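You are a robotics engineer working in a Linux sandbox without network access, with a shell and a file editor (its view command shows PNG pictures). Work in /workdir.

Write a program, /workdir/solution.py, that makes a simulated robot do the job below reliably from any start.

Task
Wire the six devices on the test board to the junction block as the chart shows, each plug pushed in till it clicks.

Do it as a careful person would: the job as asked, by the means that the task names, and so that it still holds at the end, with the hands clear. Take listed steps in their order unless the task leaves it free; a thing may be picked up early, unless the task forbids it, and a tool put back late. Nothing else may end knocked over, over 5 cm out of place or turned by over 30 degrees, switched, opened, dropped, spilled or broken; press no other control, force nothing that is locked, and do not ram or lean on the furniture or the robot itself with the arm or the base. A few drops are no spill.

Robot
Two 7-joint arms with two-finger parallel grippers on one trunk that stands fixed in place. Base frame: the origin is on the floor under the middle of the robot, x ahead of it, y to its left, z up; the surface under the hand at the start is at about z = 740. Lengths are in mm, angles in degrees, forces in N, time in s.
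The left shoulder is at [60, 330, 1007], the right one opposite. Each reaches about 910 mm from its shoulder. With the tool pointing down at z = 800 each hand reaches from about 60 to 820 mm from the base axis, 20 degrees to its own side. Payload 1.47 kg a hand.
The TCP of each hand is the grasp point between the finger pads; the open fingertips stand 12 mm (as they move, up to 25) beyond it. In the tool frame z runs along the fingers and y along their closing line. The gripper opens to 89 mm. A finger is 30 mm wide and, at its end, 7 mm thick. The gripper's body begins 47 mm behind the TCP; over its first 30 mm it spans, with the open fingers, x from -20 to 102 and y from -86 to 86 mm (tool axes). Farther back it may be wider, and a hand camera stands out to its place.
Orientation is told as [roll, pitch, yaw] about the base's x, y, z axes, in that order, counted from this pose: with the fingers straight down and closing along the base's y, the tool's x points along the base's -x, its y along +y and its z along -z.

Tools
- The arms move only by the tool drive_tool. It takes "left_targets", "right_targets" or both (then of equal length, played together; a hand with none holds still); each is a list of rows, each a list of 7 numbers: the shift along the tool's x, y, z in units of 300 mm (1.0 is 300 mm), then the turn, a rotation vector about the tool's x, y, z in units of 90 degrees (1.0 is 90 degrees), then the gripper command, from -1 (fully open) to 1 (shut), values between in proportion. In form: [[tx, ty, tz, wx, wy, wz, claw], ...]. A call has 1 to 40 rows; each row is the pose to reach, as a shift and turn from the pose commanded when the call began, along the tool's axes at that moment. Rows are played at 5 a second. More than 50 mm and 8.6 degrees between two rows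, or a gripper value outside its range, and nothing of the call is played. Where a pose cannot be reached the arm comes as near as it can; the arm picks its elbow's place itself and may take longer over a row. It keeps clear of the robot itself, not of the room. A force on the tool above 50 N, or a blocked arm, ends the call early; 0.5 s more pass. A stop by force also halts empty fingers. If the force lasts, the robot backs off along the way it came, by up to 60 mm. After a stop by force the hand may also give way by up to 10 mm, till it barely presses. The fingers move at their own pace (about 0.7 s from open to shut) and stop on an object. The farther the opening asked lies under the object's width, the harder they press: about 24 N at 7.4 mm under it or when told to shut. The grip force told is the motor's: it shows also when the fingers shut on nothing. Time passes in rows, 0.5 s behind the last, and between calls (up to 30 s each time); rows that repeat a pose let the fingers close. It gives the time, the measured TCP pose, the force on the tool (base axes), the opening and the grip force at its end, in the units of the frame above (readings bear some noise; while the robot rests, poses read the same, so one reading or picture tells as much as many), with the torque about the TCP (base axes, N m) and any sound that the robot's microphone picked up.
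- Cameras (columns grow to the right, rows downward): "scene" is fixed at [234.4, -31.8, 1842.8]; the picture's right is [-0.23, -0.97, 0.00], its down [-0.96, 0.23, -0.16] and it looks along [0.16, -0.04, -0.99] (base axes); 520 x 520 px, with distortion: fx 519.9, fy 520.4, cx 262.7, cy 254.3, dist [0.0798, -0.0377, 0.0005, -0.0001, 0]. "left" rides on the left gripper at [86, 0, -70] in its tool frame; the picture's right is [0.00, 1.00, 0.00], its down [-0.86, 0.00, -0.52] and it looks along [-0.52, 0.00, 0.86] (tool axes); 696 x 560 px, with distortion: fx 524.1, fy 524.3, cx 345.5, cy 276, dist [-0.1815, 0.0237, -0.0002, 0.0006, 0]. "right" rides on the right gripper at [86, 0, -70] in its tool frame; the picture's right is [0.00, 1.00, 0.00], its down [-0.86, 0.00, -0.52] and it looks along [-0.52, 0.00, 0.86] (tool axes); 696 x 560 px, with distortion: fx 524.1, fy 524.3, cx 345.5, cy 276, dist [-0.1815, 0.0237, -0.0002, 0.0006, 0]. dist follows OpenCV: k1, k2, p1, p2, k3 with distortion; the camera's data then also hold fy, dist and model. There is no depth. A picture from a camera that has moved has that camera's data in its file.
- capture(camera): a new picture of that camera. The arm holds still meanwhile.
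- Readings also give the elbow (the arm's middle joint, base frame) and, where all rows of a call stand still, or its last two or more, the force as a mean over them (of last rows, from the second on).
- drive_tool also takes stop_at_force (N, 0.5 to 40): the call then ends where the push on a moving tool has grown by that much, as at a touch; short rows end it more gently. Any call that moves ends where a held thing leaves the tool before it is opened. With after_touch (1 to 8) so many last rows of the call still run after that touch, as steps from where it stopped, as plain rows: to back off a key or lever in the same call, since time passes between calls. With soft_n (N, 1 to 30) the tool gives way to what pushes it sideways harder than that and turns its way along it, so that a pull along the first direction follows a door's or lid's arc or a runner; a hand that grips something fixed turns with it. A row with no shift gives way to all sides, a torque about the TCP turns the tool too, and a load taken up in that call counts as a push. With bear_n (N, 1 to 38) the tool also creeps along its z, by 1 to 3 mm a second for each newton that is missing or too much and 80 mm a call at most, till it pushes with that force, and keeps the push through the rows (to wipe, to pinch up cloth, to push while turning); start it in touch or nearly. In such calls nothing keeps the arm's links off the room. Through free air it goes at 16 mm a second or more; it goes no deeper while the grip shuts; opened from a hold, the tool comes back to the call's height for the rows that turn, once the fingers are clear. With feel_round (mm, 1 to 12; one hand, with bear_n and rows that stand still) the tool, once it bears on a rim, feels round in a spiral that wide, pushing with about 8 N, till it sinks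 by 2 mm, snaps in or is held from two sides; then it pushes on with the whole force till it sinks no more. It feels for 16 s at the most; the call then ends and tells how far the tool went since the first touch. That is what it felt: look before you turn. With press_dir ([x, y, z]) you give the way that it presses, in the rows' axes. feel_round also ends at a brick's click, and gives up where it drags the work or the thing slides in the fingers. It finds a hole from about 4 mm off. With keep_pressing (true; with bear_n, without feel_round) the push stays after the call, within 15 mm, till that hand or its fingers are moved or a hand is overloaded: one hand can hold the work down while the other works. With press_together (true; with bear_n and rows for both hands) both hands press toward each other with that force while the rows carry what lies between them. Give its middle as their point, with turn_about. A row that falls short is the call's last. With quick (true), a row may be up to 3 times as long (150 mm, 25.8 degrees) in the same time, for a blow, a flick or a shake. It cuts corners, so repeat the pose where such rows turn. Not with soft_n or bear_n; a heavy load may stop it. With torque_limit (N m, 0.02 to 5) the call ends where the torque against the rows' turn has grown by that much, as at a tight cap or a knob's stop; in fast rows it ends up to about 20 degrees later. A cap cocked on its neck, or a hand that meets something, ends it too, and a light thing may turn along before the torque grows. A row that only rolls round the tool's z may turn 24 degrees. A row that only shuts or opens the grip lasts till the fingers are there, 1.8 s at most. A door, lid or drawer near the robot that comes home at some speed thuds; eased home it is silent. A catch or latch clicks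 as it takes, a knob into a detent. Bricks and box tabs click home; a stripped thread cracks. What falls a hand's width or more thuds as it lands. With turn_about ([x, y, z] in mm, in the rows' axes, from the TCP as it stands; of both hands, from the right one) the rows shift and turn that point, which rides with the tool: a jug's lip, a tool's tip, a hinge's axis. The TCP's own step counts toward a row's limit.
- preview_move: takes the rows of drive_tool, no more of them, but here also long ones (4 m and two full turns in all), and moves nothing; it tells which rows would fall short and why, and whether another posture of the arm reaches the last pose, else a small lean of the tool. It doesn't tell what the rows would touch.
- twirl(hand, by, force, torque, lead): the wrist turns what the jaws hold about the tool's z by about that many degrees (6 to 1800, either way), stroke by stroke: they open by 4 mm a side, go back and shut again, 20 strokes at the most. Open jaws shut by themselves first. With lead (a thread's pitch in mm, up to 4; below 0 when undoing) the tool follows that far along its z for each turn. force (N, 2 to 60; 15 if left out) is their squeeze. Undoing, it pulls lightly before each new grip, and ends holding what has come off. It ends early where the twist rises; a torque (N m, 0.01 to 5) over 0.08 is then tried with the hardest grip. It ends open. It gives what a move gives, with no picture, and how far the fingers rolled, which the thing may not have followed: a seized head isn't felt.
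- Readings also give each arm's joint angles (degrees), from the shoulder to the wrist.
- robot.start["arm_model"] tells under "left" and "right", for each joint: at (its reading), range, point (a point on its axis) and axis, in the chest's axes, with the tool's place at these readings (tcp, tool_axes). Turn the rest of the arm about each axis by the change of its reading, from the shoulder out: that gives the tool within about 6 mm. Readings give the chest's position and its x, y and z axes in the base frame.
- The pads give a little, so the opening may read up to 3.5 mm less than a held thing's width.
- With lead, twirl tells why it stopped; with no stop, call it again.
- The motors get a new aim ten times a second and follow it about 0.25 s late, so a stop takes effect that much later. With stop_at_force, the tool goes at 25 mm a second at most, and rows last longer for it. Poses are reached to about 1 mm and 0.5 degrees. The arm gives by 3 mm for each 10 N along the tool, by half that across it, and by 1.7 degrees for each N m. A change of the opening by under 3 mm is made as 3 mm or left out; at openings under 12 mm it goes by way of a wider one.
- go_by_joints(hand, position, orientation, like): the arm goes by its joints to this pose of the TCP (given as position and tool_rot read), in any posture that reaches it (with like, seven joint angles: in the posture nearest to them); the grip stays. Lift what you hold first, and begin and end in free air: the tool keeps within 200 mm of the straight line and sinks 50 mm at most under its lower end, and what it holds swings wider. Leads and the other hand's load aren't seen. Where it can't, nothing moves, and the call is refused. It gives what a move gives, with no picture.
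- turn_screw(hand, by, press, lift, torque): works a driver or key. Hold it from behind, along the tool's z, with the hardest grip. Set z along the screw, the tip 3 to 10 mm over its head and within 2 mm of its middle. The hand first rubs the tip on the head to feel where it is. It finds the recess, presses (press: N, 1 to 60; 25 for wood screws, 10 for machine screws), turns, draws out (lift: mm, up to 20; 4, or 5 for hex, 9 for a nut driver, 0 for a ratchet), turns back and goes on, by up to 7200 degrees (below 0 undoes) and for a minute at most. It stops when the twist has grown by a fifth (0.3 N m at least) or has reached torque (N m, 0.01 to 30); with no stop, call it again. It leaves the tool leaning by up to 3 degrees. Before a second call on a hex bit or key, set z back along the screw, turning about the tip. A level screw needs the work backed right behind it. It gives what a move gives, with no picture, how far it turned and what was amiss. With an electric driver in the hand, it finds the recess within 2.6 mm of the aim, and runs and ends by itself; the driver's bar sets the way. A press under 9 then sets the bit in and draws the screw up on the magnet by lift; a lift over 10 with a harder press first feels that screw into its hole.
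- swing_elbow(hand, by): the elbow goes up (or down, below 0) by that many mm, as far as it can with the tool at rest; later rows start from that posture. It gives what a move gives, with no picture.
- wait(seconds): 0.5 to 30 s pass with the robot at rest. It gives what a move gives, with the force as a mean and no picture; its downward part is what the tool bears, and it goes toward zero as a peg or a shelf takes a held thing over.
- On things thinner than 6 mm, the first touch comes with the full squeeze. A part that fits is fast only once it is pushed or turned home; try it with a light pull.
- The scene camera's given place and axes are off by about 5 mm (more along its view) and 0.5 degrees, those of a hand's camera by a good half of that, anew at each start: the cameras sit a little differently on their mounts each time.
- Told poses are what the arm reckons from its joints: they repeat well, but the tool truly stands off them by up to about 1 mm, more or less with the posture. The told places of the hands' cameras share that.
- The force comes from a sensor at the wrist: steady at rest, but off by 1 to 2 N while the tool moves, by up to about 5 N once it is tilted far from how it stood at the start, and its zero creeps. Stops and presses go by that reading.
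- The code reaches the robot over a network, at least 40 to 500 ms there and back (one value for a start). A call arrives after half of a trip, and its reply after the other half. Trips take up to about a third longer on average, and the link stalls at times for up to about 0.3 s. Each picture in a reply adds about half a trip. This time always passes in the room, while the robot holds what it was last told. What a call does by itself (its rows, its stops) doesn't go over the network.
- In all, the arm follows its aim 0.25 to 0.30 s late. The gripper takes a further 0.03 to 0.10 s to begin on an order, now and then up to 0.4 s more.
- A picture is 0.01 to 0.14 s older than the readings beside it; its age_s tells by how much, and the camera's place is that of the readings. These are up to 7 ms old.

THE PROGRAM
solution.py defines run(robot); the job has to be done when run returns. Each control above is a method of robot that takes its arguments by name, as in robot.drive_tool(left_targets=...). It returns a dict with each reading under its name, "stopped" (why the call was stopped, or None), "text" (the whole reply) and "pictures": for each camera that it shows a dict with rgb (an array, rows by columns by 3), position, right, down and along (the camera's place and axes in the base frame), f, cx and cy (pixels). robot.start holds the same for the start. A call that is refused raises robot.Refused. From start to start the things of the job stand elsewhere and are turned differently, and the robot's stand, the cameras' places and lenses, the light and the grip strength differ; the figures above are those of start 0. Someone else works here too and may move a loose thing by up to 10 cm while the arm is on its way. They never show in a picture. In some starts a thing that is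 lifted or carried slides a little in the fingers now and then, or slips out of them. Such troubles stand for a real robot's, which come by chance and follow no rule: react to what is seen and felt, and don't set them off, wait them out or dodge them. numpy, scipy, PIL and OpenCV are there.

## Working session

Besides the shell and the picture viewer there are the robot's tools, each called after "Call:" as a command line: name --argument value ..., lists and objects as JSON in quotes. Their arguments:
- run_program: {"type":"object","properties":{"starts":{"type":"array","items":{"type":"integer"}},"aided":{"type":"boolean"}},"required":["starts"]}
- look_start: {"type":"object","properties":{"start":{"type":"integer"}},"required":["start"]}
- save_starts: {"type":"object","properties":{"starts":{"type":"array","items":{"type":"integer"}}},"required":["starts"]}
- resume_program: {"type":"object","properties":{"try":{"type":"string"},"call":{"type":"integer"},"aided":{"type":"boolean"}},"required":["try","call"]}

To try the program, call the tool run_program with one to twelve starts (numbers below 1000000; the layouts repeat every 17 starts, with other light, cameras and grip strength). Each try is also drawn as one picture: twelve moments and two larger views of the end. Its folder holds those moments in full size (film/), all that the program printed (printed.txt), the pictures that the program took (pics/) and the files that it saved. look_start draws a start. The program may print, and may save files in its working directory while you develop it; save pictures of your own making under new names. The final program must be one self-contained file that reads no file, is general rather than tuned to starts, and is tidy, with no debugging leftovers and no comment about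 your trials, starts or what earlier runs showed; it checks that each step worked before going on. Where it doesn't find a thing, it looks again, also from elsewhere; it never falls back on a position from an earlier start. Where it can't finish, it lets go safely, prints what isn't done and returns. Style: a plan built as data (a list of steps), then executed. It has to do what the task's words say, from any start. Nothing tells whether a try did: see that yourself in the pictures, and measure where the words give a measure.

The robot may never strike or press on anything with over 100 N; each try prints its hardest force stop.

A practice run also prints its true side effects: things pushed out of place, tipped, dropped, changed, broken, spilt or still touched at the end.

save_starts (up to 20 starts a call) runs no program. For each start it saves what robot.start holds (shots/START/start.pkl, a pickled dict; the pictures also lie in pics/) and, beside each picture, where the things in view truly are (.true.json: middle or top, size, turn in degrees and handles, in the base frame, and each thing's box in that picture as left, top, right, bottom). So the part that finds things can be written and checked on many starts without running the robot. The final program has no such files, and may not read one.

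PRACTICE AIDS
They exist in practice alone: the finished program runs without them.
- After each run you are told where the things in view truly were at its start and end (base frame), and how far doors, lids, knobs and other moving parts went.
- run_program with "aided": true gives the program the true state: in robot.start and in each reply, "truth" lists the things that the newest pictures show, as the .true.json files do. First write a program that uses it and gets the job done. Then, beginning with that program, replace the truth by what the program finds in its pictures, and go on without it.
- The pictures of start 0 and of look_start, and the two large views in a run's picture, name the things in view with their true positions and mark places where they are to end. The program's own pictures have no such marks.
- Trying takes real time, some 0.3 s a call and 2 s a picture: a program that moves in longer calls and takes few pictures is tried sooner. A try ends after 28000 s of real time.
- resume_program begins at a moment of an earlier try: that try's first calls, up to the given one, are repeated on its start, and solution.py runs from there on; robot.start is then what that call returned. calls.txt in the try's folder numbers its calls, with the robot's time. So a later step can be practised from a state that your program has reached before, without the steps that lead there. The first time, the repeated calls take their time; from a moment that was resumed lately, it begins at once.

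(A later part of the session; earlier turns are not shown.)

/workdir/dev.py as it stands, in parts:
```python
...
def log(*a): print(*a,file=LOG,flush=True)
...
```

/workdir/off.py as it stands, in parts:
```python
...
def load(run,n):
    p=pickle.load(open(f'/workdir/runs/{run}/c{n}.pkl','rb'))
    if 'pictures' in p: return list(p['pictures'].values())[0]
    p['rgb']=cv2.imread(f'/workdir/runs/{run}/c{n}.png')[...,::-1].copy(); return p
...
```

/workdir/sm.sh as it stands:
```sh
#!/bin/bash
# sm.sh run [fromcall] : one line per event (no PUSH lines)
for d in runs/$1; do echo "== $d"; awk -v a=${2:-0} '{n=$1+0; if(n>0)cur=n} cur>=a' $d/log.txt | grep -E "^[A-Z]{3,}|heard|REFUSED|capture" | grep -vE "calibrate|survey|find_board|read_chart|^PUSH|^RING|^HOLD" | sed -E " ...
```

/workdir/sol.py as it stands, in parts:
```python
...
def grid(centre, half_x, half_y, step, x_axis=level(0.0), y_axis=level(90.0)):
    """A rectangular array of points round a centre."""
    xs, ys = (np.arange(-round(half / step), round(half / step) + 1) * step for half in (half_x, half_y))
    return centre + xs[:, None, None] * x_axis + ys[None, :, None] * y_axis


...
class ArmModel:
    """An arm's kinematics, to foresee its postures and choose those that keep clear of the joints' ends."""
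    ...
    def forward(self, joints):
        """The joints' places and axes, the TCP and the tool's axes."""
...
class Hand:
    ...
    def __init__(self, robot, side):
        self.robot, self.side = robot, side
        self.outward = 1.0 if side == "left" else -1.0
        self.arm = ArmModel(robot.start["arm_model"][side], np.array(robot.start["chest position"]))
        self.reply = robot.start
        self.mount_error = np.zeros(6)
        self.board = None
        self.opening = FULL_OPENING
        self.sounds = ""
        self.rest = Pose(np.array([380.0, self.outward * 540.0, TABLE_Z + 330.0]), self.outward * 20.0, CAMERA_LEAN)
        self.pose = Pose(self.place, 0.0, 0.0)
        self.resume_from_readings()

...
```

View /workdir/tmp/a.png

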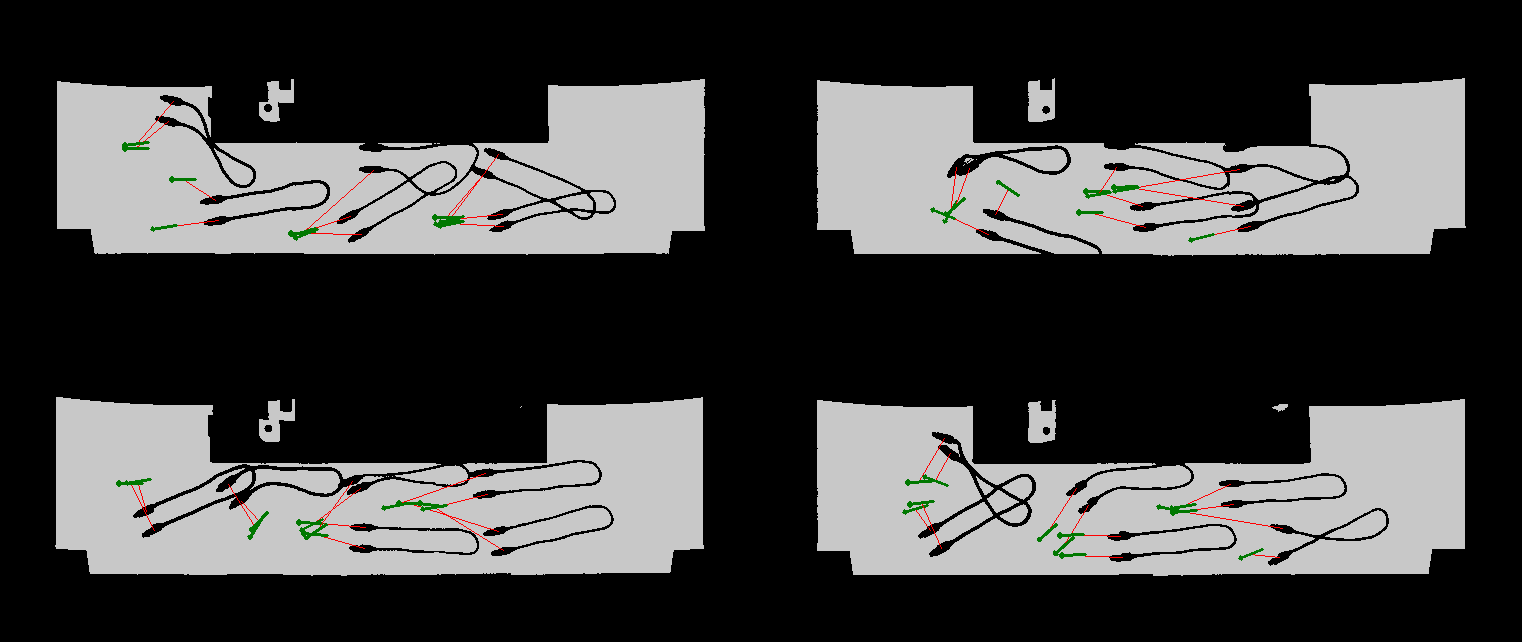

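Call:
run_program --starts '[29,30,31,32,33,35,37,42]' --aided true

```text
start 29: the program ran to its end; ended at 1020 s after 499 calls; force stops 0; side effects: none; picture: runs/020_start29/film.png
truly, at the start (base frame, mm): yellow lead middle [409.0, 357.0, 743.0]; yellow plug middle [420.0, 487.0, 747.0], turned -6.0 degrees; yellow plug middle [462.0, 483.0, 747.0], turned 173.0 degrees; grey lead middle [333.0, -148.0, 743.0]; grey plug middle [341.0, -14.0, 747.0], turned 168.0 degrees; grey plug middle [382.0, -23.0, 747.0], turned 166.0 degrees; grey lead middle [393.0, -393.0, 743.0]; grey plug middle [351.0, -266.0, 747.0], turned -171.0 degrees; grey plug middle [393.0, -259.0, 747.0], turned -172.0 degrees; yellow lead middle [422.0, 190.0, 743.0]; yellow plug middle [446.0, 322.0, 747.0], turned -19.0 degrees; yellow plug middle [486.0, 308.0, 747.0], turned 160.0 degrees; grey lead middle [451.0, -146.0, 743.0]; grey plug middle [437.0, -36.0, 747.0], turned -156.0 degrees; grey plug middle [475.0, -19.0, 747.0], turned -156.0 degrees; grey lead middle [489.0, -387.0, 743.0]
truly, at the end (base frame, mm): yellow lead middle [613.0, 176.0, 858.0]; yellow plug middle [559.0, 290.0, 809.0], turned 36.0 degrees; yellow plug middle [568.0, 51.0, 795.0], turned -46.0 degrees; grey lead middle [622.0, -169.0, 882.0]; grey plug middle [568.0, -85.0, 795.0], turned 131.0 degrees; grey plug middle [559.0, -214.0, 799.0], turned -36.0 degrees; grey lead middle [606.0, -170.0, 859.0]; grey plug middle [568.0, -51.0, 795.0], turned 87.0 degrees; grey plug middle [560.0, -290.0, 799.0], turned -23.0 degrees; yellow lead middle [627.0, -63.0, 862.0]; yellow plug middle [567.0, 17.0, 795.0], turned 29.0 degrees; yellow plug middle [560.0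, -150.0, 802.0], turned -71.0 degrees; grey lead middle [562.0, 85.0, 817.0]; grey plug middle [568.0, -17.0, 795.0], turned 31.0 degrees; grey plug middle [560.0, 215.0, 805.0], turned -137.0 degrees; grey lead middle [583.0, 58.0, 850.0]
wire the gate switch: the yellow plug is not where it should be
wire the light barrier: the left hand did not arrive (stopped in row 1 (left hand): the held thing left the tool; the commanded pose is now the measured one)
wire the tag scanner: the right hand did not arrive (stopped in row 5 (right hand): the held thing left the tool; the commanded pose is now the measured one)
All six devices are wired.

start 30: the program ran to its end; ended at 1138 s after 624 calls; force stops 0; side effects: none; picture: runs/020_start30/film.png
truly, at the start (base frame, mm): yellow lead middle [306.0, 201.0, 743.0]; yellow plug middle [269.0, 330.0, 747.0], turned 7.0 degrees; yellow plug middle [311.0, 335.0, 747.0], turned -174.0 degrees; grey lead middle [280.0, -105.0, 743.0]; grey plug middle [277.0, 30.0, 747.0], turned 172.0 degrees; grey plug middle [319.0, 24.0, 747.0], turned 170.0 degrees; grey lead middle [279.0, -483.0, 744.0]; grey plug middle [285.0, -347.0, 747.0], turned -12.0 degrees; grey plug middle [326.0, -358.0, 748.0], turned -36.0 degrees; yellow lead middle [416.0, 79.0, 743.0]; yellow plug middle [374.0, 207.0, 747.0], turned 10.0 degrees; yellow plug middle [416.0, 214.0, 747.0], turned -171.0 degrees; grey lead middle [391.0, -193.0, 743.0]; grey plug middle [372.0, -73.0, 747.0], turned 175.0 degrees; grey plug middle [414.0, -76.0, 747.0], turned -5.0 degrees; grey lead middle [344.0, -409.0, 743.0]
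truly, at the end (base frame, mm): yellow lead middle [560.0, 73.0, 868.0]; yellow plug middle [510.0, 190.0, 810.0], turned 24.0 degrees; yellow plug middle [518.0, -49.0, 795.0], turned -82.0 degrees; grey lead middle [532.0, -19.0, 822.0]; grey plug middle [517.0, -117.0, 795.0], turned 28.0 degrees; grey plug middle [510.0, 115.0, 805.0], turned -131.0 degrees; grey lead middle [511.0, -262.0, 801.0]; grey plug middle [518.0, -184.0, 795.0], turned 145.0 degrees; grey plug middle [510.0, -315.0, 799.0], turned -18.0 degrees; yellow lead middle [580.0, -177.0, 847.0]; yellow plug middle [517.0, -83.0, 796.0], turned -5.0 degrees; yellow plug middle [510.0, -250.0, 801.0], turned -38.0 degrees; grey lead middle [563.0, 58.0, 822.0]; grey plug middle [510.0, 50.0, 810.0], turned 165.0 degrees; grey plug middle [517.0, -15.0, 795.0], turned -8.0 degrees; grey lead middle [568.0, -276.0, 845.0]
wire the vacuum switch: the grey plug is not where it should be
wire the gate switch: the right hand did not arrive (stopped in row 7 (right hand): the held thing left the tool; the commanded pose is now the measured one)
wire the gate switch: the plug has moved in the fingers
wire the tag scanner: the plug did not click into the port 1
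All six devices are wired.

start 31: the program ran to its end; ended at 1449 s after 643 calls; force stops 0; side effects: none; picture: runs/020_start31/film.png
truly, at the start (base frame, mm): yellow lead middle [316.0, 98.0, 743.0]; yellow plug middle [332.0, 231.0, 747.0], turned -16.0 degrees; yellow plug middle [372.0, 220.0, 747.0], turned 164.0 degrees; grey lead middle [414.0, -152.0, 748.0]; grey plug middle [339.0, -42.0, 747.0], turned -158.0 degrees; grey plug middle [378.0, -26.0, 747.0], turned -158.0 degrees; grey lead middle [359.0, -491.0, 756.0]; grey plug middle [323.0, -363.0, 747.0], turned -165.0 degrees; grey plug middle [362.0, -359.0, 748.0], turned -175.0 degrees; yellow lead middle [491.0, 185.0, 743.0]; yellow plug middle [547.0, 258.0, 747.0], turned 7.0 degrees; yellow plug middle [589.0, 261.0, 747.0], turned -176.0 degrees; grey lead middle [383.0, -248.0, 743.0]; grey plug middle [415.0, -118.0, 747.0], turned 157.0 degrees; grey plug middle [453.0, -134.0, 747.0], turned 145.0 degrees; grey lead middle [468.0, -530.0, 746.0]
truly, at the end (base frame, mm): yellow lead middle [616.0, 22.0, 819.0]; yellow plug middle [568.0, -99.0, 795.0], turned 35.0 degrees; yellow plug middle [559.0, 140.0, 810.0], turned -138.0 degrees; grey lead middle [607.0, -45.0, 855.0]; grey plug middle [559.0, 65.0, 805.0], turned 19.0 degrees; grey plug middle [568.0, -167.0, 795.0], turned -29.0 degrees; grey lead middle [628.0, -303.0, 840.0]; grey plug middle [567.0, -235.0, 795.0], turned 46.0 degrees; grey plug middle [560.0, -365.0, 800.0], turned 145.0 degrees; yellow lead middle [563.0, -238.0, 804.0]; yellow plug middle [568.0, -133.0, 795.0], turned 33.0 degrees; yellow plug middle [560.0, -300.0, 802.0], turned 141.0 degrees; grey lead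 middle [639.0, -33.0, 870.0]; grey plug middle [560.0, 0.0, 809.0], turned 127.0 degrees; grey plug middle [568.0, -65.0, 795.0], turned -29.0 degrees; grey lead middle [552.0, -343.0, 800.0]
wire the signal lamp: the right hand did not arrive (stopped in row 5 (right hand): the held thing left the tool; the commanded pose is now the measured one)
wire the signal lamp: the grey plug is not where it should be
wire the emergency stop: the yellow plug is not where it should be
wire the gate switch: the fingers did not come down on the table
wire the gate switch: the fingers did not come down on the table
wire the gate switch: the fingers did not come down on the table
wire the gate switch: the yellow plug is not where it should be
All six devices are wired.

start 32: the program ran to its end; ended at 395 s after 255 calls; force stops 0; side effects: none; picture: runs/020_start32/film.png
truly, at the start (base frame, mm): yellow lead middle [251.0, 214.0, 743.0]; yellow plug middle [271.0, 347.0, 747.0], turned -18.0 degrees; yellow plug middle [311.0, 334.0, 747.0], turned -18.0 degrees; grey lead middle [265.0, -59.0, 743.0]; grey plug middle [288.0, 73.0, 747.0], turned -16.0 degrees; grey plug middle [328.0, 59.0, 747.0], turned -18.0 degrees; grey lead middle [327.0, -345.0, 743.0]; grey plug middle [273.0, -223.0, 747.0], turned -165.0 degrees; grey plug middle [314.0, -211.0, 747.0], turned 28.0 degrees; yellow lead middle [381.0, 179.0, 743.0]; yellow plug middle [365.0, 273.0, 747.0], turned 10.0 degrees; yellow plug middle [407.0, 279.0, 747.0], turned -171.0 degrees; grey lead middle [363.0, -18.0, 743.0]; grey plug middle [390.0, 113.0, 748.0], turned 151.0 degrees; grey plug middle [430.0, 98.0, 747.0], turned 156.0 degrees; grey lead middle [344.0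, -364.0, 746.0]
truly, at the end (base frame, mm): yellow lead middle [251.0, 214.0, 743.0]; yellow plug middle [271.0, 347.0, 747.0], turned -18.0 degrees; yellow plug middle [311.0, 334.0, 747.0], turned -18.0 degrees; grey lead middle [265.0, -59.0, 743.0]; grey plug middle [288.0, 73.0, 747.0], turned -16.0 degrees; grey plug middle [328.0, 59.0, 747.0], turned -18.0 degrees; grey lead middle [327.0, -345.0, 743.0]; grey plug middle [273.0, -223.0, 747.0], turned -165.0 degrees; grey plug middle [314.0, -211.0, 747.0], turned 27.0 degrees; yellow lead middle [534.0, 326.0, 785.0]; yellow plug middle [509.0, 290.0, 809.0], turned 36.0 degrees; yellow plug middle [403.0, 374.0, 748.0], turned -97.0 degrees; grey lead middle [363.0, -18.0, 743.0]; grey plug middle [390.0, 113.0, 747.0], turned 159.0 degrees; grey plug middle [430.0, 98.0, 747.0], turned 156.0 degrees; grey lead middle [557.0, -173.0, 872.0]
ped in row 1 (left hand): the arm was blocked (arm near the robot's body); the commanded pose is now the measured one)
wire the light barrier: the left hand did not arrive (stopped in row 1 (left hand): the arm was blocked (arm near the robot's body); the commanded pose is now the measured one)
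wire the tag scanner: the left hand did not arrive (stopped in row 1 (left hand): the arm was blocked (arm near the robot's body); the commanded pose is now the measured one)
wire the tag scanner: the left hand did not arrive (stopped in row 1 (left hand): the arm was blocked (arm near the robot's body); the commanded pose is now the measured one)
wire the tag scanner: the left hand did not arrive (stopped in row 1 (left hand): the arm was blocked (arm near the robot's body); the commanded pose is now the measured one)
wire the tag scanner: the left hand did not arrive (stopped in row 1 (left hand): the arm was blocked (arm near the robot's body); the commanded pose is now the measured one)
wire the tag scanner: the left hand did not arrive (stopped in row 1 (left hand): the arm was blocked (arm near the robot's body); the commanded pose is now the measured one)
wire the tag scanner: the left hand did not arrive (stopped in row 1 (left hand): the arm was blocked (arm near the robot's body); the commanded pose is now the measured one)
check the sockets: the left hand did not arrive (stopped in row 1 (left hand): the arm was blocked (arm near the robot's body); the commanded pose is now the measured one)
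check the sockets: the left hand did not arrive (stopped in row 1 (left hand): the arm was blocked (arm near the robot's body); the commanded pose is now the measured one)
check the sockets: the left hand did not arrive (stopped in row 1 (left hand): the arm was blocked (arm near the robot's body); the commanded pose is now the measured one)
clear the hands: the left hand did not arrive (stopped in row 1 (left hand): the arm was blocked (arm near the robot's body); the commanded pose is now the measured one)
clear the hands: the left hand did not arrive (stopped in row 1 (left hand): the arm was blocked (arm near the robot's body); the commanded pose is now the measured one)
clear the hands: the left hand did not arrive (stopped in row 1 (left hand): the arm was blocked (arm near the robot's body); the commanded pose is now the measured one)
Not plugged in: emergency stop, light barrier, tag scanner, gate switch, vacuum switch, port 1, port 2, port 3, port 4, port 6.

start 33: the program ran to its end; ended at 828 s after 469 calls; force stops 0; side effects: none; picture: runs/020_start33/film.png
truly, at the start (base frame, mm): yellow lead middle [399.0, 135.0, 743.0]; yellow plug middle [382.0, 248.0, 747.0], turned -15.0 degrees; yellow plug middle [423.0, 237.0, 747.0], turned 164.0 degrees; grey lead middle [436.0, -78.0, 743.0]; grey plug middle [379.0, 44.0, 747.0], turned -164.0 degrees; grey plug middle [419.0, 55.0, 748.0], turned 28.0 degrees; grey lead middle [427.0, -346.0, 743.0]; grey plug middle [366.0, -227.0, 747.0], turned -162.0 degrees; grey plug middle [406.0, -214.0, 747.0], turned -163.0 degrees; yellow lead middle [503.0, 247.0, 743.0]; yellow plug middle [458.0, 370.0, 747.0], turned 18.0 degrees; yellow plug middle [498.0, 383.0,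 747.0], turned -162.0 degrees; grey lead middle [534.0, -160.0, 749.0]; grey plug middle [502.0, -38.0, 747.0], turned -160.0 degrees; grey plug middle [541.0, -24.0, 747.0], turned -160.0 degrees; grey lead middle [532.0, -376.0, 743.0]
truly, at the end (base frame, mm): yellow lead middle [635.0, -141.0, 836.0]; yellow plug middle [618.0, -34.0, 795.0], turned 88.0 degrees; yellow plug middle [610.0, -200.0, 801.0], turned -35.0 degrees; grey lead middle [673.0, -210.0, 882.0]; grey plug middle [618.0, -135.0, 795.0], turned 122.0 degrees; grey plug middle [609.0, -265.0, 799.0], turned -36.0 degrees; grey lead middle [661.0, -227.0, 863.0]; grey plug middle [619.0, -102.0, 795.0], turned 89.0 degrees; grey plug middle [610.0, -340.0, 799.0], turned -41.0 degrees; yellow lead middle [664.0, 127.0, 857.0]; yellow plug middle [609.0, 240.0, 809.0], turned 24.0 degrees; yellow plug middle [618.0, 2.0, 795.0], turned -32.0 degrees; grey lead middle [613.0, 19.0, 822.0]; grey plug middle [617.0, -67.0, 796.0], turned 8.0 degrees; grey plug middle [610.0, 165.0, 805.0], turned 39.0 degrees; grey lead middle [689.0, 52.0, 866.0]
wire the signal lamp: the grey plug is not where it should be
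All six devices are wired.

start 35: the program ran to its end; ended at 748 s after 418 calls; force stops 0; side effects: none; picture: runs/020_start35/film.png
truly, at the start (base frame, mm): yellow lead middle [379.0, 338.0, 743.0]; yellow plug middle [322.0, 459.0, 747.0], turned 17.0 degrees; yellow plug middle [362.0, 471.0, 747.0], turned -164.0 degrees; grey lead middle [296.0, -19.0, 743.0]; grey plug middle [294.0, 115.0, 747.0], turned 172.0 degrees; grey plug middle [335.0, 109.0, 747.0], turned 170.0 degrees; grey lead middle [317.0, -315.0, 743.0]; grey plug middle [300.0, -182.0, 747.0], turned 178.0 degrees; grey plug middle [342.0, -183.0, 747.0], turned 177.0 degrees; yellow lead middle [449.0, 339.0, 745.0]; yellow plug middle [452.0, 433.0, 747.0], turned 40.0 degrees; yellow plug middle [485.0, 458.0, 747.0], turned -143.0 degrees; grey lead middle [381.0, -81.0, 744.0]; grey plug middle [373.0, 27.0, 747.0], turned 146.0 degrees; grey plug middle [408.0, 4.0, 747.0], turned -33.0 degrees; grey lead middle [430.0, -298.0, 743.0]
truly, at the end (base frame, mm): yellow lead middle [574.0, 169.0, 823.0]; yellow plug middle [519.0, 51.0, 795.0], turned 13.0 degrees; yellow plug middle [510.0, 290.0, 810.0], turned -103.0 degrees; grey lead middle [535.0, 87.0, 815.0]; grey plug middle [518.0, -17.0, 795.0], turned 14.0 degrees; grey plug middle [509.0, 215.0, 805.0], turned -76.0 degrees; grey lead middle [544.0, -174.0, 882.0]; grey plug middle [518.0, -51.0, 795.0], turned 81.0 degrees; grey plug middle [510.0, -290.0, 799.0], turned -38.0 degrees; yellow lead middle [526.0, -34.0, 813.0]; yellow plug middle [510.0, -150.0, 802.0], turned 166.0 degrees; yellow plug middle [518.0, 17.0, 795.0], turned 26.0 degrees; grey lead middle [560.0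, -148.0, 848.0]; grey plug middle [517.0, -85.0, 795.0], turned 0.0 degrees; grey plug middle [509.0, -214.0, 800.0], turned -38.0 degrees; grey lead middle [546.0, 137.0, 853.0]
All six devices are wired.

start 37: the program ran to its end; ended at 945 s after 512 calls; force stops 0; side effects: none; picture: runs/020_start37/film.png
truly, at the start (base frame, mm): yellow lead middle [298.0, 178.0, 742.0]; yellow plug middle [333.0, 307.0, 747.0], turned -25.0 degrees; yellow plug middle [371.0, 290.0, 747.0], turned -25.0 degrees; grey lead middle [354.0, -113.0, 744.0]; grey plug middle [346.0, 16.0, 747.0], turned -11.0 degrees; grey plug middle [388.0, 21.0, 748.0], turned -174.0 degrees; grey lead middle [326.0, -375.0, 743.0]; grey plug middle [355.0, -243.0, 747.0], turned 158.0 degrees; grey plug middle [394.0, -259.0, 747.0], turned 157.0 degrees; yellow lead middle [472.0, 319.0, 743.0]; yellow plug middle [542.0, 396.0, 747.0], turned -12.0 degrees; yellow plug middle [583.0, 388.0, 747.0], turned 167.0 degrees; grey lead middle [388.0, 10.0, 743.0]; grey plug middle [406.0, 142.0, 747.0], turned 163.0 degrees; grey plug middle [446.0, 131.0, 747.0], turned 163.0 degrees; grey lead middle [481.0, -301.0, 743.0]
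truly, at the end (base frame, mm): yellow lead middle [613.0, 178.0, 852.0]; yellow plug middle [559.0, 289.0, 809.0], turned 45.0 degrees; yellow plug middle [568.0, 51.0, 795.0], turned -27.0 degrees; grey lead middle [630.0, 91.0, 870.0]; grey plug middle [559.0, 150.0, 809.0], turned -75.0 degrees; grey plug middle [567.0, 85.0, 795.0], turned -15.0 degrees; grey lead middle [601.0, -168.0, 866.0]; grey plug middle [568.0, -51.0, 795.0], turned 85.0 degrees; grey plug middle [560.0, -290.0, 800.0], turned -34.0 degrees; yellow lead middle [544.0, -71.0, 794.0]; yellow plug middle [568.0, 17.0, 795.0], turned 25.0 degrees; yellow plug middle [560.0, -150.0, 801.0], turned 136.0 degrees; grey lead middle [558.0, 154.0, 826.0]; grey plug middle [560.0, 215.0, 805.0], turned 40.0 degrees; grey plug middle [568.0, -15.0, 796.0], turned -114.0 degrees; grey lead middle [612.0, -163.0, 894.0]
wire the emergency stop: the yellow plug is not where it should be
All six devices are wired.

start 42: the program ran to its end; ended at 1022 s after 478 calls; force stops 0; side effects: none; picture: runs/020_start42/film.png
truly, at the start (base frame, mm): yellow lead middle [328.0, 125.0, 743.0]; yellow plug middle [298.0, 255.0, 747.0], turned 5.0 degrees; yellow plug middle [340.0, 258.0, 747.0], turned -176.0 degrees; grey lead middle [319.0, -161.0, 743.0]; grey plug middle [283.0, -32.0, 747.0], turned -173.0 degrees; grey plug middle [324.0, -27.0, 747.0], turned -175.0 degrees; grey lead middle [293.0, -456.0, 743.0]; grey plug middle [295.0, -322.0, 747.0], turned 170.0 degrees; grey plug middle [336.0, -329.0, 747.0], turned 169.0 degrees; yellow lead middle [432.0, 24.0, 743.0]; yellow plug middle [393.0, 138.0, 747.0], turned 33.0 degrees; yellow plug middle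 [428.0, 160.0, 747.0], turned -149.0 degrees; grey lead middle [383.0, -255.0, 743.0]; grey plug middle [400.0, -120.0, 747.0], turned 154.0 degrees; grey plug middle [437.0, -138.0, 747.0], turned 133.0 degrees; grey lead middle [386.0, -518.0, 743.0]
truly, at the end (base frame, mm): yellow lead middle [566.0, 22.0, 820.0]; yellow plug middle [518.0, -99.0, 795.0], turned 30.0 degrees; yellow plug middle [510.0, 140.0, 809.0], turned -134.0 degrees; grey lead middle [567.0, -320.0, 845.0]; grey plug middle [518.0, -201.0, 795.0], turned 13.0 degrees; grey plug middle [510.0, -439.0, 800.0], turned -20.0 degrees; grey lead middle [590.0, -35.0, 857.0]; grey plug middle [510.0, 0.0, 809.0], turned 124.0 degrees; grey plug middle [517.0, -65.0, 795.0], turned -24.0 degrees; yellow lead middle [575.0, -207.0, 861.0]; yellow plug middle [517.0, -133.0, 795.0], turned 17.0 degrees; yellow plug middle [510.0, -300.0, 802.0], turned 167.0 degrees; grey lead middle [584.0, -46.0, 848.0]; grey plug middle [517.0, -167.0, 795.0], turned 16.0 degrees; grey plug middle [510.0, 65.0, 805.0], turned -36.0 degrees; grey lead middle [579.0, -297.0, 843.0]
wire the emergency stop: the yellow plug is not where it should be
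All six devices are wired.
```

```bash
cd /workdir; ./sm.sh 020_start32 | cut -c1-700; grep -n -m1 "blocked" runs/020_start32/log.txt | cut -c1-20; awk '/blocked/{c++} c<3' runs/020_start32/log.txt | tail -14 | sed -E "s/ +/ /g" | cut -c1-260
```

```text
== runs/020_start32
CHOOSE signal-5 right [ 410 -252] signal lamp [ 403 -498] -122 -57 12;c38;F [-2, 1], 0, np.float640;c52;#58 R snap;c64;F [-25, 8], -8, np.float640;c72;#79 R snap
CHOOSE emergency-2 left [365 272] emergency stop [337 451] 142 -57 10;c95;F [-0, 0], 1, np.float640;c108;#114 L snap;!left hand did not arrive stopped in row 4 left hand: the arm was blocked arm near the robot's body; the commanded pose is now the measured one;!left hand did not arrive stopped in row 3 left hand: the arm was blocked arm near the robot's body; the commanded pose is now the measured one;!left hand did not arrive stopped in row 2 left hand: the arm was blocked arm near the robot's body; the commanded pose is now the measured one;!left hand did not arrive stopped in row 2 left hand: the arm was blocked arm near the robot's body; the commanded pose is now the measured one;!left h
139:117 plug_in<lay_
109 push_home<plug_in L t218/321 [490.5 278.8 834.3] [ -1 72 -151] F [ 0.6 0.3 -2.7] w 14.7 j [-67 -76 120 159 36 -16 71] 
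110 push_home<plug_in L t220/323 [489.9 279.1 827.8] [ 0 72 -150] F [-0.1 -0.4 1.7] w 15.0 j [-67 -78 121 159 37 -16 72] 
111 press<push_home L t221/325 [490.6 279.2 826.9] [ 0 71 -150] F [-1.4 -0.2 3.4] w 15.0 j [-67 -77 121 159 36 -17 72] 
PUSH 7.0 0.0 [-0.1 0.4 -2.1] [-2. 0.6 6.1]
112 press<push_home L t223/327 [490.2 279.3 824.9] [ 0 71 -149] F [0.4 0.1 8.7] w 15.0 j [-67 -77 121 159 37 -17 72] 
PUSH 12.0 0.0 [-0.4 0.6 -4.1] [-0.3 -0.1 11.4]
113 press<push_home L t224/329 [489.9 279.3 823.9] [ 1 72 -149] F [ 1.6 -0.5 11.8] w 15.0 j [-67 -78 122 158 37 -17 73] 
PUSH 16.0 0.0 [-0.5 0.6 -5. ] [ 0.5 -1.2 14.5]
114 press<push_home L t225/332 [489.8 278.9 820. ] [ 1 71 -148] F [ 3.5 0.3 11.6] w 14.7 j [-68 -77 122 158 37 -17 73] ['heard: snap']
PUSH 19.0 0.0 [-1.1 0.3 -9.2] [ 2.5 -1.5 14.3]
115 press<push_home L t226/334 [490. 278.8 820. ] [ 0 71 -150] F [-1.2 1.3 -4.9] w 14.7 j [-68 -77 122 158 36 -17 73] 
116 grip<plug_in L t228/335 [491.2 278.3 821.2] [ 0 71 -150] F [ 1.1 0.4 -2.6] w 21.7 j [-68 -77 122 158 36 -17 72] 
117 plug_in<lay_and_plug_in L t230/337 [466.9 263.5 836.4] [ 0 70 -150] F [ 1.6 0.3 -2.6] w 21.7 j [-58 -75 116 163 25 -11 81] ['stops so far: 1', "stopped in row 4 (left hand): the arm was blocked (arm near the robot's body); the commanded pose is now the mea
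TROUBLE the left hand did not arrive (stopped in row 4 (left hand): the arm was blocked (arm near the robot's body); the commanded pose is now the measured one)
```

View /workdir/runs/020_start32/film.png

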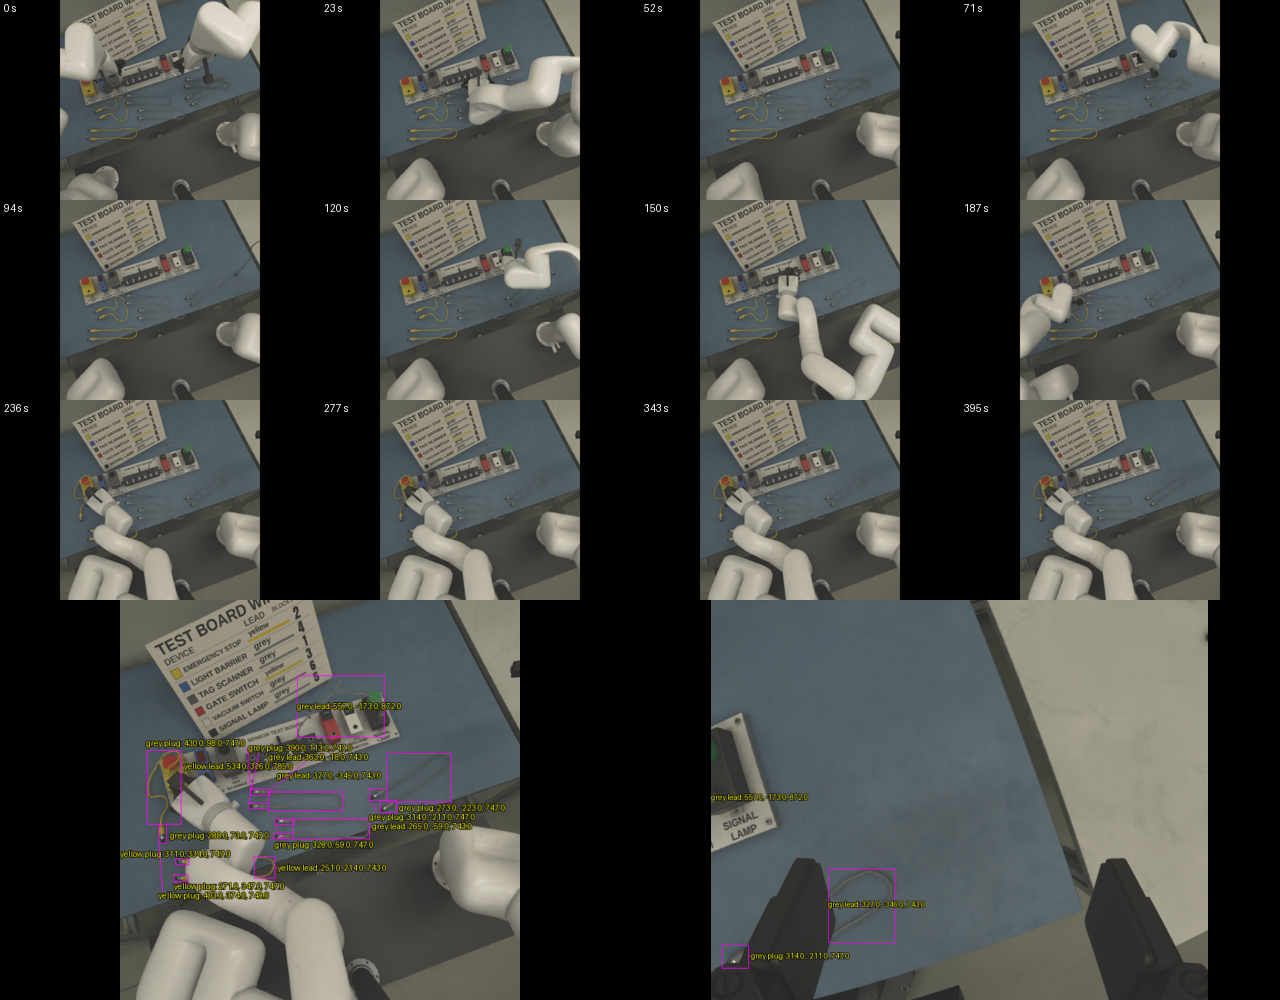

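```bash
cd /workdir; export OMP_NUM_THREADS=1; awk '{n=$1+0} n>=95&&n<=122' runs/020_start32/log.txt | grep -v PUSH | sed -E "s/ +/ /g; s/F \[[^]]*\]//" | cut -c1-130; grep -l "robot's body" runs/*/log.txt; grep -h REFUSED runs/0{15,16,17,20}*/log.txt | cut -d' ' -f3- | sed -E 's/[0-9]+/N/g' | sort | uniq -c | cut -c1-250; cat > t31.py <<'EOF'
from off import *; from sol import *; import re
import matplotlib; matplotlib.use('Agg'); import matplotlib.pyplot as plt
s=pickle.load(open('shots/15/start.pkl','rb')); A={h[0].upper():ArmModel(s['arm_model'][h],np.array(s['chest position'])) for h in('left','right')}
print(s['arm_model']['left'])
P=[];B=[]
for f in glob.glob('runs/0[12]*/log.txt'):
    for l in open(f):
        m=re.match(r'\d+ \S+ ([LR]) t.* j \[([^\]]*)\]',l)
        if m:
            j=np.radians([float(x) for x in m[2].split()]); p=A[m[1]].forward(j)[0]*[1,1 if m[1]=='L' else -1,1]
            (B if 'body' in l else P).append(np.concatenate([p[3],p[5],np.degrees(j)*(1 if m[1]=='L' else [-1,1,-1,1,-1,1,-1])]) if m[1]=='L' else np.concatenate([p[3],p[5],np.degrees(j)*[-1,1,-1,1,-1,1,-1]]))
P=np.array(P);B=np.array(B); print(len(P),B[[0,1,2,-1]].round())
f,a=plt.subplots(1,4,figsize=(18,4.5))
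for ax,(i,k) in zip(a,((0,1),(1,2),(3,4),(7,9))): ax.plot(P[:,i],P[:,k],'.',ms=1); ax.plot(B[:,i],B[:,k],'r.'); ax.set_title(str((i,k))); ax.grid()
plt.tight_layout(); plt.savefig('tmp/a.png',dpi=80)
EOF
python3 t31.py
```

```text
95 look_for<pick_up capture left
96 take<lift L t187/266 [367. 261.3 790.7] [ 0 -20 99]  w 27.6 j [ -8 -2 30 151 -24 43 -40] 
97 touch<take L t191/269 [367.3 261.5 768.7] [ 0 -20 99]  w 27.6 j [ -8 3 29 151 -30 40 -35] ["stopped in row 12 (left hand): the 
98 take<lift L t192/270 [367.4 261.4 770. ] [ 0 -20 99]  w 27.6 j [ -8 3 29 151 -30 40 -35] 
99 grip<shut_on L t193/271 [367.3 261.4 769.9] [ 0 -20 99]  w 14.7 j [ -8 3 29 151 -30 40 -35] 
100 take<lift L t194/273 [366.5 261.6 868.2] [ 0 -20 99]  w 14.7 j [ -5 -15 28 149 -12 56 -51] 
101 lay_and_plug_in<begin L t199/282 [ 298.9 239.7 1199.6] [ 0 31 -163]  w 14.7 j [-24 -69 23 129 17 86 12] 
102 lay_and_plug_in<begin L t202/289 [ 227.7 427.1 1200.4] [ 0 50 -150]  w 14.7 j [-29 -91 0 149 -1 72 1] 
103 lay_and_plug_in<begin L t204/292 [ 227.4 427.2 1164.8] [ 0 50 -150]  w 14.7 j [-29 -98 0 156 -1 71 1] 
104 lay_and_plug_in<begin L t207/298 [ 249.1 415.5 1134.9] [ 0 50 -150]  w 14.7 j [ -28 -100 4 162 2 68 4] 
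105 lay_and_plug_in<begin L t212/307 [502.8 287.1 935.1] [ 0 50 -150]  w 14.7 j [-55 -45 78 158 20 3 41] 
106 plug_in<lay_and_plug_in L t213/309 [502.6 286.7 934.6] [ 0 50 -150]  w 14.7 j [-55 -45 78 158 21 4 41] 
107 plug_in<lay_and_plug_in L t215/313 [491. 280.2 871.7] [ -1 70 -150]  w 14.7 j [-64 -70 111 162 32 -15 65] 
108 plug_in<lay_and_plug_in capture left
109 push_home<plug_in L t218/321 [490.5 278.8 834.3] [ -1 72 -151]  w 14.7 j [-67 -76 120 159 36 -16 71] 
110 push_home<plug_in L t220/323 [489.9 279.1 827.8] [ 0 72 -150]  w 15.0 j [-67 -78 121 159 37 -16 72] 
111 press<push_home L t221/325 [490.6 279.2 826.9] [ 0 71 -150]  w 15.0 j [-67 -77 121 159 36 -17 72] 
112 press<push_home L t223/327 [490.2 279.3 824.9] [ 0 71 -149]  w 15.0 j [-67 -77 121 159 37 -17 72] 
113 press<push_home L t224/329 [489.9 279.3 823.9] [ 1 72 -149]  w 15.0 j [-67 -78 122 158 37 -17 73] 
114 press<push_home L t225/332 [489.8 278.9 820. ] [ 1 71 -148]  w 14.7 j [-68 -77 122 158 37 -17 73] ['heard: snap']
115 press<push_home L t226/334 [490. 278.8 820. ] [ 0 71 -150]  w 14.7 j [-68 -77 122 158 36 -17 73] 
116 grip<plug_in L t228/335 [491.2 278.3 821.2] [ 0 71 -150]  w 21.7 j [-68 -77 122 158 36 -17 72] 
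117 plug_in<lay_and_plug_in L t230/337 [466.9 263.5 836.4] [ 0 70 -150]  w 21.7 j [-58 -75 116 163 25 -11 81] ['stops so far: 1', 
118 rise<let_go L t231/338 [467.3 262.8 855.2] [ 0 70 -150]  w 21.7 j [-56 -74 112 164 24 -10 78] ['stops so far: 2', "stopped in 
119 rise<bring L t232/339 [467.2 262.6 862.7] [ 0 70 -150]  w 21.7 j [-55 -73 110 165 24 -9 77] ['stops so far: 3', "stopped in ro
120 rise<let_go L t234/340 [467.7 262.3 863.9] [ 0 70 -150]  w 21.7 j [-55 -73 110 165 24 -9 77] ['stops so far: 4', "stopped in r
121 rise<bring L t235/341 [467.6 262.4 865. ] [ 0 70 -150]  w 21.7 j [-55 -73 109 165 24 -9 77] ['stops so far: 5', "stopped in ro
122 rise<let_go L t236/342 [467.9 262.5 866.2] [ 0 70 -150]  w 21.7 j [-55 -73 109 165 24 -9 77] ['stops so far: 6', "stopped in r
runs/015_start1/log.txt
runs/020_start32/log.txt
      1 drive_tool REFUSED row N steps farther than a row can; nothing moved
     33 go_by_joints REFUSED it found no way there; nothing movedTraceback (most recent call last):
  File "/workdir/t31.py", line 2, in <module>
    import matplotlib; matplotlib.use('Agg'); import matplotlib.pyplot as plt
    ^^^^^^^^^^^^^^^^^
ModuleNotFoundError: No module named 'matplotlib'
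```

View /workdir/tmp/a.png

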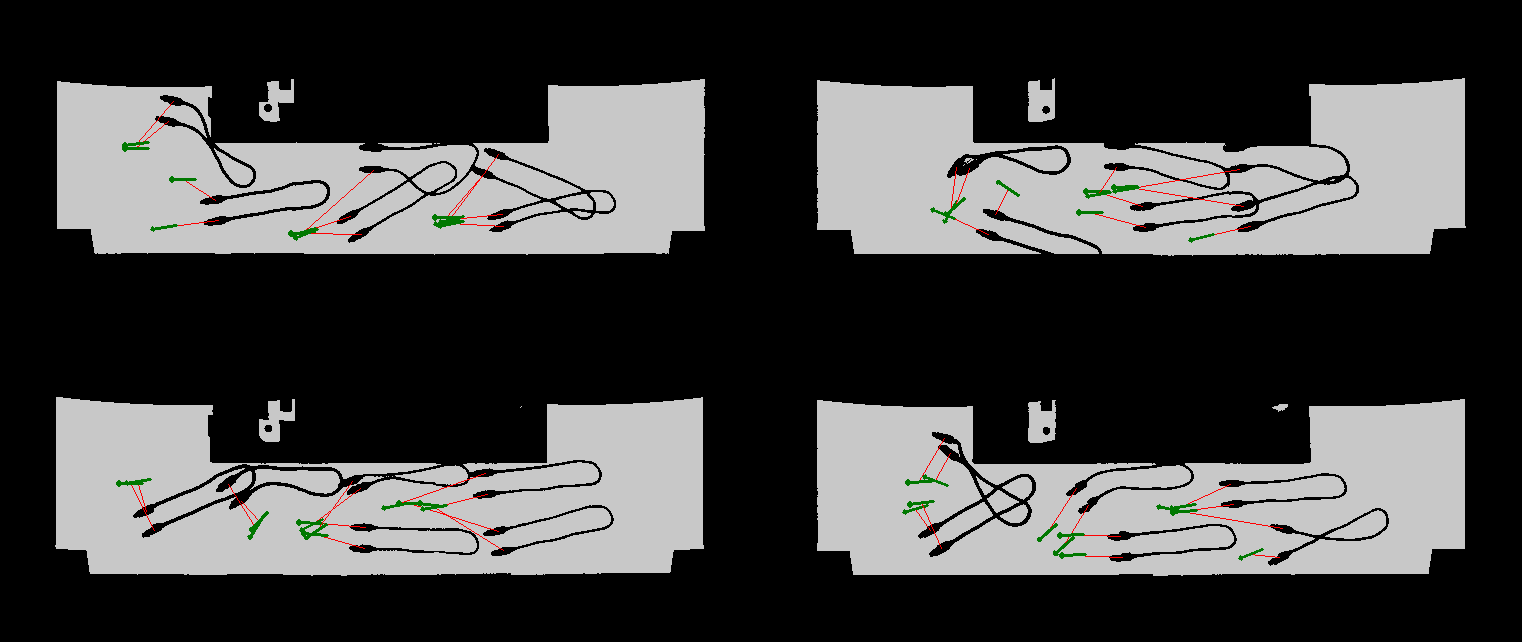

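```bash
cd /workdir; export OMP_NUM_THREADS=1; grep -m2 "robot's body" runs/015_start1/log.txt | cut -c1-250; cat > t31.py <<'EOF'
from off import *; from sol import *; import re
s=pickle.load(open('shots/15/start.pkl','rb')); A={h[0].upper():ArmModel(s['arm_model'][h],np.array(s['chest position'])) for h in('left','right')}
print(np.degrees(A['L'].limits), A['L'].forward(np.zeros(7))[0].round())
P=[];B=[];N=[]
for f in glob.glob('runs/0[12]*/log.txt'):
    for l in open(f):
        m=re.match(r'(\d+) (\S+) ([LR]) t.* j \[([^\]]*)\]',l)
        if m:
            j=np.radians([float(x) for x in m[4].split()]); p=A[m[3]].forward(j)[0]*[1,1 if m[3]=='L' else -1,1]
            r=np.concatenate([p[3],p[4],p[5],np.degrees(j)*(1 if m[3]=='L' else np.array([-1,1,-1,1,-1,1,-1]))])
            if 'body' in l: B.append(r)
            elif 'start32' not in f or int(m[1])<117: P.append(r); N.append((f[5:-8],m[1],m[2][:14]))
P=np.array(P);B=np.array(B); print(len(P)); print(B[[0,1,2,3,-1]].round())
def show(key,title):
    print(title,np.percentile(key(P),[0,.1,1,5,50]).round(),'blocked',key(B[[0,1,2,3,-1]]).round()); seen=set()
    for i in np.argsort(key(P)):
        if N[i][0] not in seen: seen.add(N[i][0]); print('  ',N[i],key(P[i:i+1]).round(),P[i].round().astype(int).tolist())
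        if len(seen)>4: break
show(lambda P:P[:,1],'elbow y'); show(lambda P:-P[:,12],'-j4'); show(lambda P:np.hypot(P[:,6]-60,P[:,7]-330),'wrist to axis'); show(lambda P:P[:,2],'elbow z')
EOF
python3 t31.py
```

```text
134 set_down<shift L t233/477 [343.1 217.9 809.3] [  0  20 139] F [ 0.2  0.3 -0.3] w 14.8 j [-139   23  147  177  -17    6  -16] ["left hand out of reach, approached as far as the arm can: row 5 (row 5: the arm would meet the robot's body; short by 7
[[-175. -116. -175.   -3. -175.  -95. -175.]
 [ 175.  118.  175.  181.  175.  178.  175.]] [[  60.  330. 1007.]
 [  60.  330. 1007.]
 [  60.  330. 1300.]
 [ 113.  330. 1300.]
 [  35.  330. 1642.]
 [  35.  330. 1642.]
 [ -41.  330. 1739.]]
12830
[[ -53.   60. 1061.  225.  210.  908.  225.  210.  908.  -58.  -75.  116.  163.   25.  -11.   81.]
 [ -60.   65. 1069.  225.  208.  923.  225.  208.  923.  -56.  -74.  112.  164.   24.  -10.   78.]
 [ -63.   68. 1075.  224.  210.  931.  224.  210.  931.  -55.  -73.  110.  165.   24.   -9.   77.]
 [ -63.   68. 1075.  224.  210.  931.  224.  210.  931.  -55.  -73.  110.  165.   24.   -9.   77.]
 [  23.  400. 1294.  212.  304. 1014.  212.  304. 1014. -139.   23.  147.  177.  -17.    6.  -16.]]
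elbow y [ 33.  33.  34.  44. 272.] blocked [ 60.  65.  68.  68. 400.]
   ('017_start21', '71', 'press<push_hom') [33.] [58, 33, 1022, 358, 180, 913, 358, 180, 913, 80, -84, -108, 139, 12, -10, -109]
   ('020_start42', '233', 'push_home<plug') [33.] [47, 33, 998, 259, 303, 926, 259, 303, 926, 78, -88, -112, 165, 1, -35, -104]
   ('020_start33', '161', 'grip<plug_in') [33.] [57, 33, 1027, 347, 175, 889, 347, 175, 889, -80, -82, 113, 139, 17, -10, 81]
   ('017_start19', '407', 'grip<plug_in') [33.] [47, 33, 1023, 304, 242, 907, 304, 242, 907, 78, -83, -112, 153, -2, -21, -98]
   ('015_start3', '133', 'press<push_hom') [33.] [35, 33, 1015, 298, 230, 891, 298, 230, 891, -76, -84, 115, 152, 19, -18, 85]
-j4 [-175. -172. -165. -157. -135.] blocked [-163. -164. -165. -165. -177.]
   ('017_start23', '141', 'grip<shut_on') [-175.] [52, 481, 1263, 218, 286, 1023, 218, 286, 1023, 70, -35, -57, 175, -70, 54, -33]
   ('015_start0', '1125', 'swing<swing_to') [-175.] [-199, 312, 1152, 151, 336, 1144, 151, 336, 1144, 4, -71, 0, 175, 1, 46, -1]
   ('020_start30', '113', 'take<lift') [-174.] [24, 331, 1302, 223, 281, 1017, 223, 281, 1017, 11, -17, 6, 174, -30, 36, -41]
   ('020_start35', '184', 'bring<look_for') [-173.] [-165, 294, 1199, 174, 362, 1136, 174, 362, 1136, 10, -60, 4, 173, -7, 50, 32]
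   ('018_start22', '4', 'swing<swing_to') [-173.] [-171, 207, 1149, 104, 426, 1147, 104, 426, 1147, 32, -71, 20, 173, -73, 105, 102]
wrist to axis [  6.  20.  76. 168. 332.] blocked [204. 206. 203. 203. 155.]
   ('015_start0', '945', 'lay_and_plug_i') [6.] [-221, 285, 1095, 58, 325, 1305, 58, 325, 1305, 9, -83, -1, 149, 9, 65, -12]
   ('017_start24', '66', 'lay_and_plug_i') [11.] [-193, 452, 1105, 52, 322, 1320, 52, 322, 1320, -26, -81, -2, 146, 33, 78, -43]
   ('016_start5', '166', 'run<run') [12.] [-150, 515, 1110, 63, 342, 1329, 63, 342, 1329, 41, -80, -2, 144, -49, 92, 58]
   ('020_start37', '102', 'lay_and_plug_i') [14.] [-207, 214, 1070, 66, 318, 1264, 66, 318, 1264, -23, -88, 3, 157, -4, 61, 9]
   ('016_start3', '117', 'run<run') [15.] [-196, 214, 1105, 74, 325, 1300, 74, 325, 1300, -24, -81, 2, 150, -5, 62, 8]
elbow z [ 968.  979. 1008. 1032. 1248.] blocked [1061. 1069. 1075. 1075. 1294.]
   ('020_start37', '159', 'press<push_hom') [968.] [7, 40, 968, 300, 221, 904, 300, 221, 904, -70, -94, 111, 152, -4, -14, 114]
   ('016_start3', '179', 'grip<run') [970.] [15, 622, 970, 364, 624, 1009, 364, 624, 1009, 71, -98, -86, 122, -108, 83, 42]
   ('016_start1', '105', 'run<run') [979.] [-35, 611, 979, 314, 623, 1012, 314, 623, 1012, -61, -96, 87, 130, 105, 80, -40]
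   ('015_start1', '130', 'touch<take') [981.] [123, 620, 981, 331, 338, 977, 331, 338, 977, -88, 94, 84, 154, -105, 72, 26]
   ('017_start17', '127', 'press<push_hom') [982.] [-3, 40, 982, 294, -121, 885, 294, -121, 885, -68, -92, 106, 96, 14, 33, 91]
```

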